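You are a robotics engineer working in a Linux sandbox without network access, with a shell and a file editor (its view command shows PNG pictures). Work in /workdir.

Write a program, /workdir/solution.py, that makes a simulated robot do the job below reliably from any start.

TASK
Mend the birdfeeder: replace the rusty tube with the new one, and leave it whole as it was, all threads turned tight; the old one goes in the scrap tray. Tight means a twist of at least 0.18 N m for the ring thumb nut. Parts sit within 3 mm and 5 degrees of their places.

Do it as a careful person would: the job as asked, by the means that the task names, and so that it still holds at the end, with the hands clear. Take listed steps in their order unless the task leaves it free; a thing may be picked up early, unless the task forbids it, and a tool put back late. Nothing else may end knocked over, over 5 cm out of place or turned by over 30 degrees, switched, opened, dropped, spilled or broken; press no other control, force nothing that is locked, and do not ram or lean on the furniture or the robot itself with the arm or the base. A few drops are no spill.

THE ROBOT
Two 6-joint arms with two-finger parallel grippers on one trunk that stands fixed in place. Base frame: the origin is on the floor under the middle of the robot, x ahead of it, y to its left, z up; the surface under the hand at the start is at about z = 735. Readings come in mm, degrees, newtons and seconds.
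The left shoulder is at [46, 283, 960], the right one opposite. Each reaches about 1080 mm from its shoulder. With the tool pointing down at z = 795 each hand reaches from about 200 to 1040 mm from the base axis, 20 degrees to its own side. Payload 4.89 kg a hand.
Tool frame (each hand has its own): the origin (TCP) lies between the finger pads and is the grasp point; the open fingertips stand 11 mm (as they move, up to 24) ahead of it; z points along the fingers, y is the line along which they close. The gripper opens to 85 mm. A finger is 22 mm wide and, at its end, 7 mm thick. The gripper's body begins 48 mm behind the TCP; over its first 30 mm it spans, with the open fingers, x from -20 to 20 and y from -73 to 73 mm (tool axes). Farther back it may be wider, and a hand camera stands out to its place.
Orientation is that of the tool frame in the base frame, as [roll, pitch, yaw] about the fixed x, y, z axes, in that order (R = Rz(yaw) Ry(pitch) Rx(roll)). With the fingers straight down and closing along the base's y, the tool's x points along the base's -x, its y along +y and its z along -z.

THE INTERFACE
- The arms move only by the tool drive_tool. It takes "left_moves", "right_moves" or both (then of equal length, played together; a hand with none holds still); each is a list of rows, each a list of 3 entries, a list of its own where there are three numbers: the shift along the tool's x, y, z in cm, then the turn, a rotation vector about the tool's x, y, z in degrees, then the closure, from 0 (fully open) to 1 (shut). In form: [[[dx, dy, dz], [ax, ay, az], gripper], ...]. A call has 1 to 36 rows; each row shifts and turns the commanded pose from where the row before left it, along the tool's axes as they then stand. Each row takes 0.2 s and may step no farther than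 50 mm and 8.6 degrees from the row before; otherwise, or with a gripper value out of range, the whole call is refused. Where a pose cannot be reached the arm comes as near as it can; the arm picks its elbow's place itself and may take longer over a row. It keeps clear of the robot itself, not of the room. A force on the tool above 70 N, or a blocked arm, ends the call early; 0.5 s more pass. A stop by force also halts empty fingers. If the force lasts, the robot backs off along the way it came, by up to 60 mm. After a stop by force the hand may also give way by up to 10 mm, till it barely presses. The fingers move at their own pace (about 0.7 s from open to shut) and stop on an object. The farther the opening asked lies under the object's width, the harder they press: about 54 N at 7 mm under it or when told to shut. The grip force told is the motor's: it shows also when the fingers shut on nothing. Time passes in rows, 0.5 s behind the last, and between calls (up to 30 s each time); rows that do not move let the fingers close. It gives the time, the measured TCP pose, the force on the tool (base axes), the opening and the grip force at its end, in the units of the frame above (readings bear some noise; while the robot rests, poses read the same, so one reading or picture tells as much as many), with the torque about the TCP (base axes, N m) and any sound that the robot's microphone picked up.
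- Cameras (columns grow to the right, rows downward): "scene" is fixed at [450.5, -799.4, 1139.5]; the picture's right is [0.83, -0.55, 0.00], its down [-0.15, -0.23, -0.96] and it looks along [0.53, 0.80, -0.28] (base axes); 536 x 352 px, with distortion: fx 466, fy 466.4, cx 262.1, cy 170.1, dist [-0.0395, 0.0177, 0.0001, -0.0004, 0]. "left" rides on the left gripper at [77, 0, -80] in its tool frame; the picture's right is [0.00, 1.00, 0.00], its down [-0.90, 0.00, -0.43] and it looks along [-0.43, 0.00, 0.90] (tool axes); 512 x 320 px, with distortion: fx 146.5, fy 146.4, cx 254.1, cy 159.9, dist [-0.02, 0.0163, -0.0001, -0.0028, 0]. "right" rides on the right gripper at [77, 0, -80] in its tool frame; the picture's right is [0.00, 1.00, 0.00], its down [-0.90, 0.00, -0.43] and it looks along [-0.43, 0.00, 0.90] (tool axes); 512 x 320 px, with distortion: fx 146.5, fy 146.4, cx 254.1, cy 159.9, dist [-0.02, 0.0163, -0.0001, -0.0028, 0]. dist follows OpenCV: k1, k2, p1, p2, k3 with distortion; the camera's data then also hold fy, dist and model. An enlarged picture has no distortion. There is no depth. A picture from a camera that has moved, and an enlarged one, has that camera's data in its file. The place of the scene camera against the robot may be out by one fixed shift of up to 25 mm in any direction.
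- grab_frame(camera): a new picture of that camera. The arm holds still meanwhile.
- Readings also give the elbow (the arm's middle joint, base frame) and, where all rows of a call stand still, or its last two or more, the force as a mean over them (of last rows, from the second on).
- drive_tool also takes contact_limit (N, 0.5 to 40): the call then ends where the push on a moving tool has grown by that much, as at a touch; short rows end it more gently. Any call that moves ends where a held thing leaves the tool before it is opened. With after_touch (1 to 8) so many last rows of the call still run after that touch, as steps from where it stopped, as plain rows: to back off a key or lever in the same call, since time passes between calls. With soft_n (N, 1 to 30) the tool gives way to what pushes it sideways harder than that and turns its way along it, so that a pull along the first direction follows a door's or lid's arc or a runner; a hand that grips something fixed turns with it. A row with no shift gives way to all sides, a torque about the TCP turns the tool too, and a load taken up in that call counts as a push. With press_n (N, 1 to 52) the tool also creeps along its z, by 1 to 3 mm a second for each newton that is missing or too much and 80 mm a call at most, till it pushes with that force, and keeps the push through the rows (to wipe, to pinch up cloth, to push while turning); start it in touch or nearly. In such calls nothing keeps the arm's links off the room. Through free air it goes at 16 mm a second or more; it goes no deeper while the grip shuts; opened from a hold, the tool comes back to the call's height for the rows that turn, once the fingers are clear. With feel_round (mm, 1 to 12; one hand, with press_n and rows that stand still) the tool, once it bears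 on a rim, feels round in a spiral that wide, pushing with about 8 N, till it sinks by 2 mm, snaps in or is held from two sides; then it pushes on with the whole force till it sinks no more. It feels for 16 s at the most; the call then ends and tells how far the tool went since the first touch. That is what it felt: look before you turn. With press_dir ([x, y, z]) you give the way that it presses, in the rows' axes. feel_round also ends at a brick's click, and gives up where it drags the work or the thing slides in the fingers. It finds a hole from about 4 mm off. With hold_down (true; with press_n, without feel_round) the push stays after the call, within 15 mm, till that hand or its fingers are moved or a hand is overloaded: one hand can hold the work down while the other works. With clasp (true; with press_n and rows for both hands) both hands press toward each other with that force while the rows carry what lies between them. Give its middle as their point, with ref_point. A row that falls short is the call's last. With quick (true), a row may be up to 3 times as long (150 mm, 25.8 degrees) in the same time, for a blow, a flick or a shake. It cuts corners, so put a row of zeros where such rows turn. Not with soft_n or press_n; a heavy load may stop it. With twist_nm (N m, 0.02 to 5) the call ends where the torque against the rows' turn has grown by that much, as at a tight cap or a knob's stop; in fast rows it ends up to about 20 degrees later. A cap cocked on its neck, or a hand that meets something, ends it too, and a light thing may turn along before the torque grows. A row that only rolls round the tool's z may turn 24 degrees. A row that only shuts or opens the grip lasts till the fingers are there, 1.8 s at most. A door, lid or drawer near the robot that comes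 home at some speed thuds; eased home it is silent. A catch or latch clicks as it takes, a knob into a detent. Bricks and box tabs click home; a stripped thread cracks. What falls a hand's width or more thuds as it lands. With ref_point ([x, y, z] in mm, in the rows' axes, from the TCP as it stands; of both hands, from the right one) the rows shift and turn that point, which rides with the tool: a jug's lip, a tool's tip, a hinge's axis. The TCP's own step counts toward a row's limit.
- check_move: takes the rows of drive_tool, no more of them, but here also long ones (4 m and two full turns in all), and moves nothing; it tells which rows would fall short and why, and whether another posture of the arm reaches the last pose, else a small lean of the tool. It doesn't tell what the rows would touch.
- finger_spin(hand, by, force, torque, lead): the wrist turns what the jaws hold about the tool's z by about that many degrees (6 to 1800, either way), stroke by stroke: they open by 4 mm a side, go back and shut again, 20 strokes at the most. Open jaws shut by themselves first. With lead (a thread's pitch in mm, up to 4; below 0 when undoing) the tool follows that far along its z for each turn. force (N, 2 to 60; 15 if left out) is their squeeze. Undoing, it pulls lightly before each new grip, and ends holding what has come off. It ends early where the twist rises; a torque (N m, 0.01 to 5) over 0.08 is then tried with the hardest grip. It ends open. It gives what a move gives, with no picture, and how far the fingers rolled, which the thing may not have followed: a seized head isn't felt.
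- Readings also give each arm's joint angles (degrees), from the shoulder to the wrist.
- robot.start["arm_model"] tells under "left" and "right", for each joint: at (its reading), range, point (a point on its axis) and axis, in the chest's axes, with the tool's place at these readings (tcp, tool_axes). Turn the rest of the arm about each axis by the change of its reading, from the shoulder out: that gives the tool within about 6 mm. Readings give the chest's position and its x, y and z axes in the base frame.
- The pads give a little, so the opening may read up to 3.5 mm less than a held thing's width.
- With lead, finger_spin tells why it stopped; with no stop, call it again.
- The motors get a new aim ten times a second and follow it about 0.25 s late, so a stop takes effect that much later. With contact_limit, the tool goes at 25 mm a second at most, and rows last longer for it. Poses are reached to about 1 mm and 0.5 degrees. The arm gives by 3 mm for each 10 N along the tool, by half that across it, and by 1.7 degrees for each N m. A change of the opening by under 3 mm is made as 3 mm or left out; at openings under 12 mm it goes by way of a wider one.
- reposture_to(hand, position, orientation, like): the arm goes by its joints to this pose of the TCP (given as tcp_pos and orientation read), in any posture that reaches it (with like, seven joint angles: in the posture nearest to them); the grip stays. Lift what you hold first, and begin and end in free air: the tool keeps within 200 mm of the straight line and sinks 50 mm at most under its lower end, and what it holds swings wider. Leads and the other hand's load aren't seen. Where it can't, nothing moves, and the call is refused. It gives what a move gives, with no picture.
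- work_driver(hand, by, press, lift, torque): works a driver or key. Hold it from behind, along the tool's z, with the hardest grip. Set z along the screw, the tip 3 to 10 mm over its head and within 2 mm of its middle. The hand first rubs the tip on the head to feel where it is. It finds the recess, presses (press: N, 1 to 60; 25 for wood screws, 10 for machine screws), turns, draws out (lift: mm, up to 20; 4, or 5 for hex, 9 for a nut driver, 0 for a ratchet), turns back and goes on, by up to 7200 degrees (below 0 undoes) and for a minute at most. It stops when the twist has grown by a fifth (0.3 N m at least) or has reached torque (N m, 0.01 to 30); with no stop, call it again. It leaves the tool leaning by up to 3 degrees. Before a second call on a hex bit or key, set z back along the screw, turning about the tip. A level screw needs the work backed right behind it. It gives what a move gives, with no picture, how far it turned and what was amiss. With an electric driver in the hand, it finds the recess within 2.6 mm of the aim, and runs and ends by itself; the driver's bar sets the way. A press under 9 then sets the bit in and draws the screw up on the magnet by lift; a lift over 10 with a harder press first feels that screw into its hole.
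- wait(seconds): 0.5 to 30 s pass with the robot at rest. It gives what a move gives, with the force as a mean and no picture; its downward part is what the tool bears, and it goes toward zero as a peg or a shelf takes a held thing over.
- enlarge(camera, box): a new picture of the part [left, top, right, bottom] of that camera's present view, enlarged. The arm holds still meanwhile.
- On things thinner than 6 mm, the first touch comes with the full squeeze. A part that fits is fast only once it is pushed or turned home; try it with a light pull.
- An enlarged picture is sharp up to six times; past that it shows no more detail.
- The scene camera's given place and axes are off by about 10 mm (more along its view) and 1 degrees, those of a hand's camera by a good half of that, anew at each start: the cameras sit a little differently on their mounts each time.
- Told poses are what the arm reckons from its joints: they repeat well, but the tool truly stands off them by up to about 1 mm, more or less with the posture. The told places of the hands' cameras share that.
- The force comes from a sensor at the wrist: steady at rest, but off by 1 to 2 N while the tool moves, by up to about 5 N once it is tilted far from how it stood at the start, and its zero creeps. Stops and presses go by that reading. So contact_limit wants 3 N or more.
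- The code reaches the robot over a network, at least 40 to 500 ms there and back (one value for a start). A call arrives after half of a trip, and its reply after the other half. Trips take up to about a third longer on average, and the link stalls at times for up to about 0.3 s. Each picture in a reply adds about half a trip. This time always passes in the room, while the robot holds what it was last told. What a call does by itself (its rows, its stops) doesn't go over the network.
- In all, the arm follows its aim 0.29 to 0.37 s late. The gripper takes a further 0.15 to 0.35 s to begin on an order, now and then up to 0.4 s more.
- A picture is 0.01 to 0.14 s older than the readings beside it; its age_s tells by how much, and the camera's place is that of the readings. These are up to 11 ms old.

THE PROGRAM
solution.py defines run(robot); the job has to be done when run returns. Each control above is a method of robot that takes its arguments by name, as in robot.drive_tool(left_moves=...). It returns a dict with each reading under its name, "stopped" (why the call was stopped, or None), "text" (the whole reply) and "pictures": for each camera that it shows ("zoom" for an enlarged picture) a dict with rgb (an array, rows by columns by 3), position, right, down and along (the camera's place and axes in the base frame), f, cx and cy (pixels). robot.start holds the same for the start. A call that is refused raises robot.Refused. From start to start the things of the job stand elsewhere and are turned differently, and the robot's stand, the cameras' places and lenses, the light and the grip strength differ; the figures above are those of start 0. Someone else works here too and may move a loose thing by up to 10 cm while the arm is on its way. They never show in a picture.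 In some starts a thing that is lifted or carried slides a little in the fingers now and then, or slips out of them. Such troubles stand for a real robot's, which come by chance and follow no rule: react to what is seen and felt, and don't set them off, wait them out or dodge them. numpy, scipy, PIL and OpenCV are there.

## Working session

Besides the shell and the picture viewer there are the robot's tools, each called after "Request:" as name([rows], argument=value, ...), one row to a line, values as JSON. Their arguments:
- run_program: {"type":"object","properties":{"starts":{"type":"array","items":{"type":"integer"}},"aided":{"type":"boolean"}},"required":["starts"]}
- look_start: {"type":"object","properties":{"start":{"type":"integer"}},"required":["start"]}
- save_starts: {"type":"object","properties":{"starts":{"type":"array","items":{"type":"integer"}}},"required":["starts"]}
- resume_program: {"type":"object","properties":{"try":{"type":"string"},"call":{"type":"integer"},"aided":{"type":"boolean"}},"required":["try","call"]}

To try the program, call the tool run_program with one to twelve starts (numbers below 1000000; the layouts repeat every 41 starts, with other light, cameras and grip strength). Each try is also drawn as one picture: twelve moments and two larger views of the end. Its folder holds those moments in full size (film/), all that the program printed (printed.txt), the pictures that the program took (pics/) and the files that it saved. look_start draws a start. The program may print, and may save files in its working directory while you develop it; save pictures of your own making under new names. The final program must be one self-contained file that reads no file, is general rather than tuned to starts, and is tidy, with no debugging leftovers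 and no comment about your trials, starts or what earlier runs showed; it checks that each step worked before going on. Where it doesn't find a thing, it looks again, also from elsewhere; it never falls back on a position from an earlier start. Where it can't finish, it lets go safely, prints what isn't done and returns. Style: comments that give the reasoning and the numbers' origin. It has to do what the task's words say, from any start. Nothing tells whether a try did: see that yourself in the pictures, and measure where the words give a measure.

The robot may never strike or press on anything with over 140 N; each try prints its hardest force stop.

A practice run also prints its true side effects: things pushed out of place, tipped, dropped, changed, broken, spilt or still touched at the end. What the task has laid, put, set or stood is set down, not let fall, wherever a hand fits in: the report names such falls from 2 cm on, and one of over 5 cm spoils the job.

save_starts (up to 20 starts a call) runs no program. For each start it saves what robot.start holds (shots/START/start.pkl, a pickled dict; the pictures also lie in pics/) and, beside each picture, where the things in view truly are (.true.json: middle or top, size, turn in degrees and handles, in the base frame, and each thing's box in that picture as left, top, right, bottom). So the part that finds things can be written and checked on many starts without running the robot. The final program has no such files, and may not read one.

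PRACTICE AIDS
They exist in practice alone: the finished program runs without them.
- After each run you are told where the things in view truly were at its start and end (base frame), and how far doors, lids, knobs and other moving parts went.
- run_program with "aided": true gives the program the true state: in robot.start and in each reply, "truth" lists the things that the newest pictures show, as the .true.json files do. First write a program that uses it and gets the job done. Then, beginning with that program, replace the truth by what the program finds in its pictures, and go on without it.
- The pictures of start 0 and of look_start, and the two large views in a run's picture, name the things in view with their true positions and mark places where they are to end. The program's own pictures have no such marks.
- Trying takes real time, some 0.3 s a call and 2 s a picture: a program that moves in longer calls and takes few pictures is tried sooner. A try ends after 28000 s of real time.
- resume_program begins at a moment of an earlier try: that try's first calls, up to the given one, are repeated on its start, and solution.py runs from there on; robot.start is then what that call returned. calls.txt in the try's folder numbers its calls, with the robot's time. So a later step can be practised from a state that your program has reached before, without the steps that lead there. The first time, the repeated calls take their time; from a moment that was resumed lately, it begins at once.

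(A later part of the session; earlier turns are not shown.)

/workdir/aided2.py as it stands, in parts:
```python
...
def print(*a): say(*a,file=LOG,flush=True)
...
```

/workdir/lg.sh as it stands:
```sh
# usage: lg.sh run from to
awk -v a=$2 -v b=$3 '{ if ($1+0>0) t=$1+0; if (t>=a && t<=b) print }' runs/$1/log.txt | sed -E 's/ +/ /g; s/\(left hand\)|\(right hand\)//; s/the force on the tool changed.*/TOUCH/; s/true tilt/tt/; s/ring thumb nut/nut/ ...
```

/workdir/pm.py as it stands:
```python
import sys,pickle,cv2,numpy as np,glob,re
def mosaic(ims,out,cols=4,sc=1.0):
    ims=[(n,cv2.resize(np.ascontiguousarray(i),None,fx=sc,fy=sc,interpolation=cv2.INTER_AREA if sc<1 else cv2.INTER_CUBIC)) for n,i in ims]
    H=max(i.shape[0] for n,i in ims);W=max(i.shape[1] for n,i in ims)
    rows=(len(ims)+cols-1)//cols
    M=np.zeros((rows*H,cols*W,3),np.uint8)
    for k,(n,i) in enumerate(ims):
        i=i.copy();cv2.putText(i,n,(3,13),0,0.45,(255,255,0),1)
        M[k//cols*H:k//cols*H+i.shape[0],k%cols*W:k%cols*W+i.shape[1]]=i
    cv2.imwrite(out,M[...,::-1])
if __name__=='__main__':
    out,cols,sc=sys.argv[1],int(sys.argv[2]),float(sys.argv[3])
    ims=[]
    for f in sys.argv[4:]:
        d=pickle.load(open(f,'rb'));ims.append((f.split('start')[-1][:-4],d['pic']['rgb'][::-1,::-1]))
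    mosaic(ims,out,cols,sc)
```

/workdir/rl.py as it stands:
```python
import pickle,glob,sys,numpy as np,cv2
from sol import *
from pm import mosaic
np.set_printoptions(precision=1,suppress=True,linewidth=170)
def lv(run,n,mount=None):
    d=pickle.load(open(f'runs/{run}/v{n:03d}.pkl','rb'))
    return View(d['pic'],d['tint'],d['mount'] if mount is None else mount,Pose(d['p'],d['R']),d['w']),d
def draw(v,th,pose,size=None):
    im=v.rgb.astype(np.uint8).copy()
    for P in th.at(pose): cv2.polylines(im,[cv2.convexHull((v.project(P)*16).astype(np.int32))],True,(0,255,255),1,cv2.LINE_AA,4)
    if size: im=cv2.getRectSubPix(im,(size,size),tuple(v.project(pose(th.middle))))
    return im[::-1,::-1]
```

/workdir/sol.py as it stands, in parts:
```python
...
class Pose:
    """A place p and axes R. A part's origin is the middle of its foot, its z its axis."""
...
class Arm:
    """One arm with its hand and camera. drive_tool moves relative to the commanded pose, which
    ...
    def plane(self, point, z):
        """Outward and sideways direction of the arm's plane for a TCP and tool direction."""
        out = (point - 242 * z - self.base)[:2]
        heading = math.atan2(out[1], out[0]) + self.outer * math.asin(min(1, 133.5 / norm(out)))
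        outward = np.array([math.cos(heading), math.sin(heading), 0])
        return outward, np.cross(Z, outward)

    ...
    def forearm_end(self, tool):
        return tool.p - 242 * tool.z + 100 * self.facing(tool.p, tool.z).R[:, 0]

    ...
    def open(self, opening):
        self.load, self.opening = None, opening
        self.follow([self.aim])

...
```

```bash
cd /workdir; sh lg.sh 013_start1 290 505 | grep -v "FIT\|hover\|settle" | awk '$1<375 || $1>440' | cut -c1-200
```

```text
 290.6 l travel<take n7 [849.1 98.3 907. ] [-179.9 -0.3 164.8] F [-0.7 -0.2 -0.6] Mz -0.02 w 77.2 0.2 j -2.1 
 292.1 l move<take n2 [848.8 98.3 853.8] [-179.8 -0.2 164.8] F [-0.7 -0.7 -0.6] Mz 0.0 w 77.2 0.0 j -2.1 
 294.8 l probe<take n3 [849.3 99. 841.4] [179.7 -0.1 164.8] F [-0.7 -0.6 -0.3] Mz 0.0 w 77.2 0.0 j -2.0 
 297.1 l close<take n1 [849.3 98.9 841.3] [179.8 -0.1 164.8] F [-0.7 -0.6 -0.3] Mz 0.0 w 54.5 41.1 j -2.0 
 299.1 l move<rise<take n6 [849.1 99.1 923.2] [179.8 -0.1 164.8] F [-0.5 -0.7 -1.5] Mz -0.03 w 54.5 41.2 j -2.0 
 301.1 l travel<set_down<park n5 [754.3 -42.5 923.6] [-179.8 -0.1 155. ] F [-0.1 -0.5 -1.1] Mz -0.01 w 54.5 41.5 j -0.6 
 302.6 l move<set_down<park n3 [754.3 -42.5 845.4] [179.9 -0.2 155. ] F [-0.5 -0.4 -0.2] Mz 0.0 w 43.2 1.3 j -0.5 row 3 : the held thing left the tool; the commanded pose is now the measured
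 304.8 l open n1 [754.3 -42.4 845.3] [-180. -0.2 155. ] F [-0.5 -0.4 -0.2] Mz -0.01 w 84.5 0.0 j -0.5 
 306.0 l move<rise<travel n2 [754.2 -42.5 905.1] [-180. -0.2 155. ] F [-0.3 -0.4 -0.5] Mz -0.02 w 84.5 0.1 j -0.5 
 318.4 l travel<take n5 [753.7 -42.6 907.4] [180. -0.2 150. ] F [-0.1 -0.2 -0.7] Mz -0.02 w 77.2 0.0 j -5.5 
 320.3 l move<take n4 [753.4 -42.3 777.6] [180. -0.2 150. ] F [0. -0.8 -0.6] Mz 0.0 w 77.2 0.0 j -5.5 
 323.0 l probe<take n3 [753.5 -42.4 766.4] [180. -0.1 150. ] F [-0.4 -0.7 -0.8] Mz -0.01 w 77.2 0.0 j -5.5 
 325.6 l close<take n1 [753.5 -42.4 766.5] [180. -0.1 150. ] F [-0.8 -0.4 -0.2] Mz -0.01 w 54.1 40.9 j -5.5 
 327.3 l move<rise<take n11 [753.5 -42.3 839.2] [180. 0.1 150. ] F [-0.6 -0.3 -0.8] Mz -0.02 w 30.7 1.8 j -5.5 row 6 : the held thing left the tool; the commanded pose is now the measured o
 329.3 l open n1 [753.4 -42.3 839.5] [180. 0.1 150. ] F [-0.4 -0.4 -1.1] Mz -0.03 w 84.2 0.1 j -5.5 
 330.5 l move<rise<travel n2 [753.3 -42.5 905.3] [180. 0.1 150. ] F [-0.1 -0.7 -0.4] Mz -0.02 w 84.2 0.1 j -5.5 
 344.0 l travel<take n5 [754.9 -31.4 907.3] [180. -0.1 150.2] F [-0.5 -0.4 -0.8] Mz -0.03 w 76.9 0.2 j -6.1 
 346.8 l move<take n4 [753.6 -31.5 777.8] [180. -0.1 150.2] F [-0.2 -0.6 -0.5] Mz -0.01 w 76.9 0.1 j -6.0 
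 349.6 l probe<take n3 [754.7 -31.9 765.9] [180. -0.1 149.8] F [-0.2 -0.8 -0.5] Mz -0.01 w 76.9 0.0 j -6.5 
 351.9 l close<take n1 [754.7 -32. 766.2] [180. -0.1 149.8] F [-0.7 -0.8 -0.8] Mz -0.01 w 54.1 41.4 j -6.5 
 354.9 l move<rise<take n11 [754.4 -32.1 924.5] [180. -0.1 149.8] F [-0.3 -0.4 -1.7] Mz -0.03 w 54.1 41.2 j -6.5 
 356.3 l travel<set_down<park n2 [754.7 -42. 924.6] [-180. -0.1 159.7] F [-1.1 -0.6 -1.2] Mz -0.02 w 54.1 42.0 j 4.1 
 357.7 l move<set_down<park n3 [754.7 -42.3 845.5] [-180. -0.1 159.7] F [-0.4 -0.5 -1. ] Mz -0.01 w 54.1 41.3 j 4.1 
 359.2 l move<set_down<park n1 [754.7 -42.3 845.7] [-180. -0.1 159.7] F [-0.4 -0.4 -1. ] Mz -0.01 w 54.1 41.7 j 4.1 
 364.2 l probe<set_down<park n24 [754.4 -42.1 766.1] [-180. -0.1 159.7] F [-0.8 -0.8 0.5] Mz -0.01 w 54.1 41.3 j 4.1 row 22 : TOUCH
 365.9 l open<set_down<park n1 [754.4 -42. 766.1] [-180. -0.1 159.7] F [-0.6 -0.8 -0.3] Mz -0.01 w 76.6 0.0 j 4.1 
 367.3 l move<withdraw<set_down n3 [754.2 -42. 810.9] [-180. -0.1 159.7] F [-0.5 -0.7 -0.9] Mz -0.03 w 76.6 0.1 j 4.1 
 369.0 l move<rise<travel n3 [753.8 -42. 907.7] [-180. 0. 159.7] F [-0.4 -0.4 -1.1] Mz -0.03 w 76.6 0.1 j 4.1 
 373.3 l travel<retire<use n17 [427.5 378.8 1120.2] [180. 0.2 -164.9] F [-0.5 -0.4 -0.5] Mz -0.03 w 76.6 0.0 j 0.3 
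 440.4 l open<put_on n1 [844.3 100.3 809. ] [180. 35. 162.8] F [0.8 -0.7 -0.5] Mz 0.02 w 76.9 0.1 j -4.0 
 441.8 l move<withdraw<put_on n3 [819.3 107.8 845.6] [180. 35.1 162.8] F [1.2 -0.1 -1. ] Mz -0.07 w 76.9 0.0 j -4.2 
 443.7 l move<rise<travel n2 [819.1 108.3 911.2] [180. 35. 162.8] F [0.5 -0.1 -0.8] Mz -0.03 w 76.9 0.1 j -4.2 
 445.8 l travel<take n6 [753.2 -41.7 907.1] [179.9 0. 154.9] F [-0.3 -0.5 -0.6] Mz 0.0 w 76.9 0.1 j -0.7 
 447.7 l move<take n4 [754.4 -41.8 777.9] [179.9 0. 154.9] F [-0.2 -0.9 -0.6] Mz 0.0 w 76.9 0.1 j -0.7 
 450.4 l probe<take n3 [754.3 -42.7 766. ] [179.9 0. 155.4] F [-0.6 -1. -0.4] Mz 0.0 w 76.9 0.0 j -0.1 
 453.0 l close<take n1 [754.3 -42.8 766.1] [179.9 0. 155.4] F [-0.8 -1. -0.4] Mz 0.0 w 54.5 41.2 j -0.1 
 454.6 l move<rise<take n11 [754.2 -42.6 838.3] [179.9 0.1 155.4] F [-0.4 -1. -0.4] Mz -0.02 w 40.3 2.2 j -0.1 row 6 : the held thing left the tool; the commanded pose is now the measured o
 456.9 l open n1 [754.4 -42.7 838.5] [179.9 0.1 155.4] F [-0.3 -1. -0.8] Mz -0.02 w 84.5 0.1 j -0.2 
 458.1 l move<rise<travel n2 [754.3 -42.6 904.6] [179.9 0.1 155.4] F [-0.8 -0.8 -0.8] Mz -0.02 w 84.5 0.1 j -0.2 
 471.1 l travel<take n5 [754.6 -41.9 907.3] [180. -0.1 150. ] F [-0.5 -0.7 -0.6] Mz 0.0 w 77.2 0.0 j -5.6 
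 473.0 l move<take n4 [753.4 -42.4 777.8] [180. -0.1 150. ] F [-0.2 -0.5 -0.3] Mz 0.01 w 77.2 0.0 j -5.5 
 474.7 l move<withdraw<lost n3 [753.5 -42.2 822.6] [180. 0. 150.] F [-0.7 -0.9 -1.2] Mz -0.02 w 77.5 0.0 j -5.5 
 476.2 l move<rise<travel n3 [753.8 -42.2 908.1] [180. 0.1 150. ] F [-0.7 -0.5 -0.5] Mz -0.02 w 77.5 0.1 j -5.5 
 489.6 l travel<take n8 [680. -13.7 907.4] [-179.8 0. 119.9] F [-0.7 -0.5 -0.7] Mz 0.0 w 77.5 0.2 j -35.4 
 491.5 l move<take n4 [681. -13.4 777.4] [-179.7 0. 120. ] F [-0.8 -0.8 -0.6] Mz 0.01 w 77.2 0.0 j -35.4 
 494.3 l probe<take n3 [680.6 -13.7 765.8] [179.8 -0.2 120. ] F [-0.9 -0.8 -0.4] Mz 0.01 w 77.2 0.1 j -35.2 
 496.9 l close<take n1 [680.5 -13.7 766. ] [179.9 -0.2 120. ] F [-0.6 -1. -0.8] Mz 0.01 w 54.8 41.1 j -35.2 
 499.9 l move<rise<take n11 [679.9 -14.6 924.5] [179.9 -0.2 120. ] F [-0.8 -0.8 -1.9] Mz -0.02 w 54.8 41.6 j -35.1 
 502.2 l travel<put_on n7 [848. 98.4 924.9] [-179.9 0.2 170. ] F [-0.2 -0.6 -1.8] Mz 0.0 w 54.8 41.5 j 3.1 
```

```bash
cd /workdir; cat > t.py <<'E'
from rl import *
class R: start=pickle.load(open('shots/0/start.pkl','rb'))
a=Arm(R,'left')
for p,o in (([887.7,438.7,950.2],[-161.6,26,-163]),([888.9,259.7,960.5],[-149.9,17,-173.1]),([430,380,1120],[180,0,-165]),([506,241,1121],[180,0,180]),([420,300,1120],[180,0,180])):
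    t=Pose(p,Rotation.from_euler('xyz',o,degrees=True).as_matrix())
    print(a.forearm_end(t),a.forearm_end(t)+133.5*a.plane(t.p,t.z)[1], 'wrist',t.p-242*t.z)
import json
L=[]
for s in range(40):
    tr={}
    for f in glob.glob(f'shots/{s}/pics/*.true.json'):
        j=json.load(open(f));j=j if isinstance(j,list) else j['things']
        for t in j: tr[t['name']]=t
    st=pickle.load(open(f'shots/{s}/start.pkl','rb'))
    F=np.array(tr['feeder roof']['centre'][:2]);g=lambda n:(np.array(tr[n]['centre'][:2])-F).astype(int).tolist() if n in tr else None
    print(s,F.astype(int),'tube',g('new tube'),'leaf',g('leaflet'),int(tr['leaflet']['yaw']) if 'leaflet' in tr else '',np.array(st['left_tcp_pos']).astype(int),np.array(st['right_tcp_pos']).astype(int))
print(tr['leaflet'],list(tr))
E
python t.py
```

```text
[ 682.9  457.9 1112.2] [ 646.5  586.3 1112.2] wrist [ 769.1  482.3 1156.6]
[ 718.6  361.8 1131.2] [ 703.3  494.5 1131.2] wrist [ 813.5  372.8 1160.7]
[ 333.3  354.4 1362. ] [ 299.1  483.4 1362. ] wrist [ 430.  380. 1362.]
[ 406.5  251.  1363. ] [ 419.9  383.8 1363. ] wrist [ 506.  241. 1363.]
[ 320.1  296.2 1362. ] [ 315.   429.6 1362. ] wrist [ 420.  300. 1362.]
0 [850   0] tube [69, 167] leaf None  [ 506  241 1121] [ 561 -304 1049]
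1 [850 100] tube [-28, 211] leaf None  [ 645  390 1073] [ 616 -174 1067]
2 [850 100] tube [10, 170] leaf None  [ 501  250 1094] [ 545 -128 1138]
3 [750 100] tube [68, 298] leaf None  [ 508  345 1086] [ 584 -212 1075]
4 [750 100] tube [-12, 209] leaf None  [ 594  361 1143] [ 656 -228 1056]
5 [800 150] tube [-73, 135] leaf None  [ 492  268 1114] [ 584 -200 1080]
6 [800   0] tube [96, 153] leaf None  [ 504  245 1124] [ 520 -206 1117]
7 [800  50] tube [33, 170] leaf None  [ 580  237 1088] [ 565 -259 1155]
8 [850   0] tube [20, 153] leaf None  [ 656  211 1069] [ 661 -320 1096]
9 [800 -50] tube [-48, 188] leaf None  [ 534  170 1139] [ 661 -356 1081]
10 [800 -50] tube [-70, 175] leaf None  [ 543  133 1113] [ 653 -388 1059]
11 [700 150] tube [-119, 144] leaf [228, 273] -93 [ 631  427 1063] [ 605 -131 1082]
12 [750  50] tube [-50, 199] leaf None  [ 478  291 1144] [ 532 -176 1101]
13 [750 150] tube [14, 257] leaf None  [ 546  416 1101] [ 550 -102 1083]
14 [800   0] tube [-20, 185] leaf None  [ 560  245 1078] [ 608 -312 1064]
15 [750   0] tube [-105, 168] leaf None  [ 594  278 1133] [ 509 -232 1063]
16 [750 100] tube [137, 112] leaf None  [ 664  426 1095] [ 543 -136 1146]
17 [750 150] tube [192, 145] leaf None  [ 518  376 1144] [ 540 -149 1153]
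18 [750 -50] tube [-83, 158] leaf None  [ 540  149 1135] [ 590 -246 1134]
19 [700 100] tube [-10, 210] leaf None  [ 555  298 1047] [ 530 -179 1136]
20 [700   0] tube [-1, 300] leaf None  [ 528  187 1140] [ 591 -226 1136]
21 [750   0] tube [108, 180] leaf None  [ 683  285 1059] [ 653 -326 1059]
22 [850 150] tube [41, 191] leaf None  [ 608  393 1100] [ 645 -218 1081]
23 [800 150] tube [-13, 128] leaf None  [ 616  313 1092] [ 531 -176 1105]
24 [750  50] tube [-13, 144] leaf None  [ 558  331 1071] [ 542 -143 1155]
25 [800   0] tube [-191, 81] leaf None  [ 572  157 1076] [ 685 -379 1066]
26 [750  50] tube [-47, 170] leaf None  [ 617  275 1107] [ 585 -215 1152]
27 [850   0] tube [-38, 223] leaf None  [ 556  242 1155] [ 568 -285 1071]
28 [850   0] tube [-23, 157] leaf None  [ 535  166 1131] [ 514 -223 1151]
29 [750   0] tube [-7, 237] leaf None  [ 648  315 1052] [ 499 -254 1132]
30 [750   0] tube [-61, 251] leaf None  [ 502  247 1128] [ 599 -261 1108]
31 [850 -50] tube [-64, 182] leaf None  [ 594  254 1138] [ 542 -342 1072]
32 [800 150] tube [67, 190] leaf None  [ 536  373 1140] [ 580 -178 1124]
33 [800  50] tube [-16, 176] leaf None  [ 613  296 1130] [ 613 -173 1090]
34 [750 -50] tube [-46, 145] leaf None  [ 541  144 1151] [ 541 -322 1119]
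35 [750 150] tube [85, 172] leaf None  [ 531  293 1063] [ 546 -124 1141]
36 [850 -50] tube [-70, 153] leaf None  [ 541  149 1048] [ 650 -272 1072]
37 [850 -50] tube [-172, -7] leaf None  [ 606  138 1096] [ 631 -276 1121]
38 [800   0] tube [-21, 175] leaf None  [ 533  171 1075] [ 623 -232 1088]
39 [700 100] tube [-107, 215] leaf None  [ 591  275 1116] [ 547 -119 1129]Traceback (most recent call last):
  File "/workdir/t.py", line 17, in <module>
    print(tr['leaflet'],list(tr))
          ~~^^^^^^^^^^^
KeyError: 'leaflet'
```

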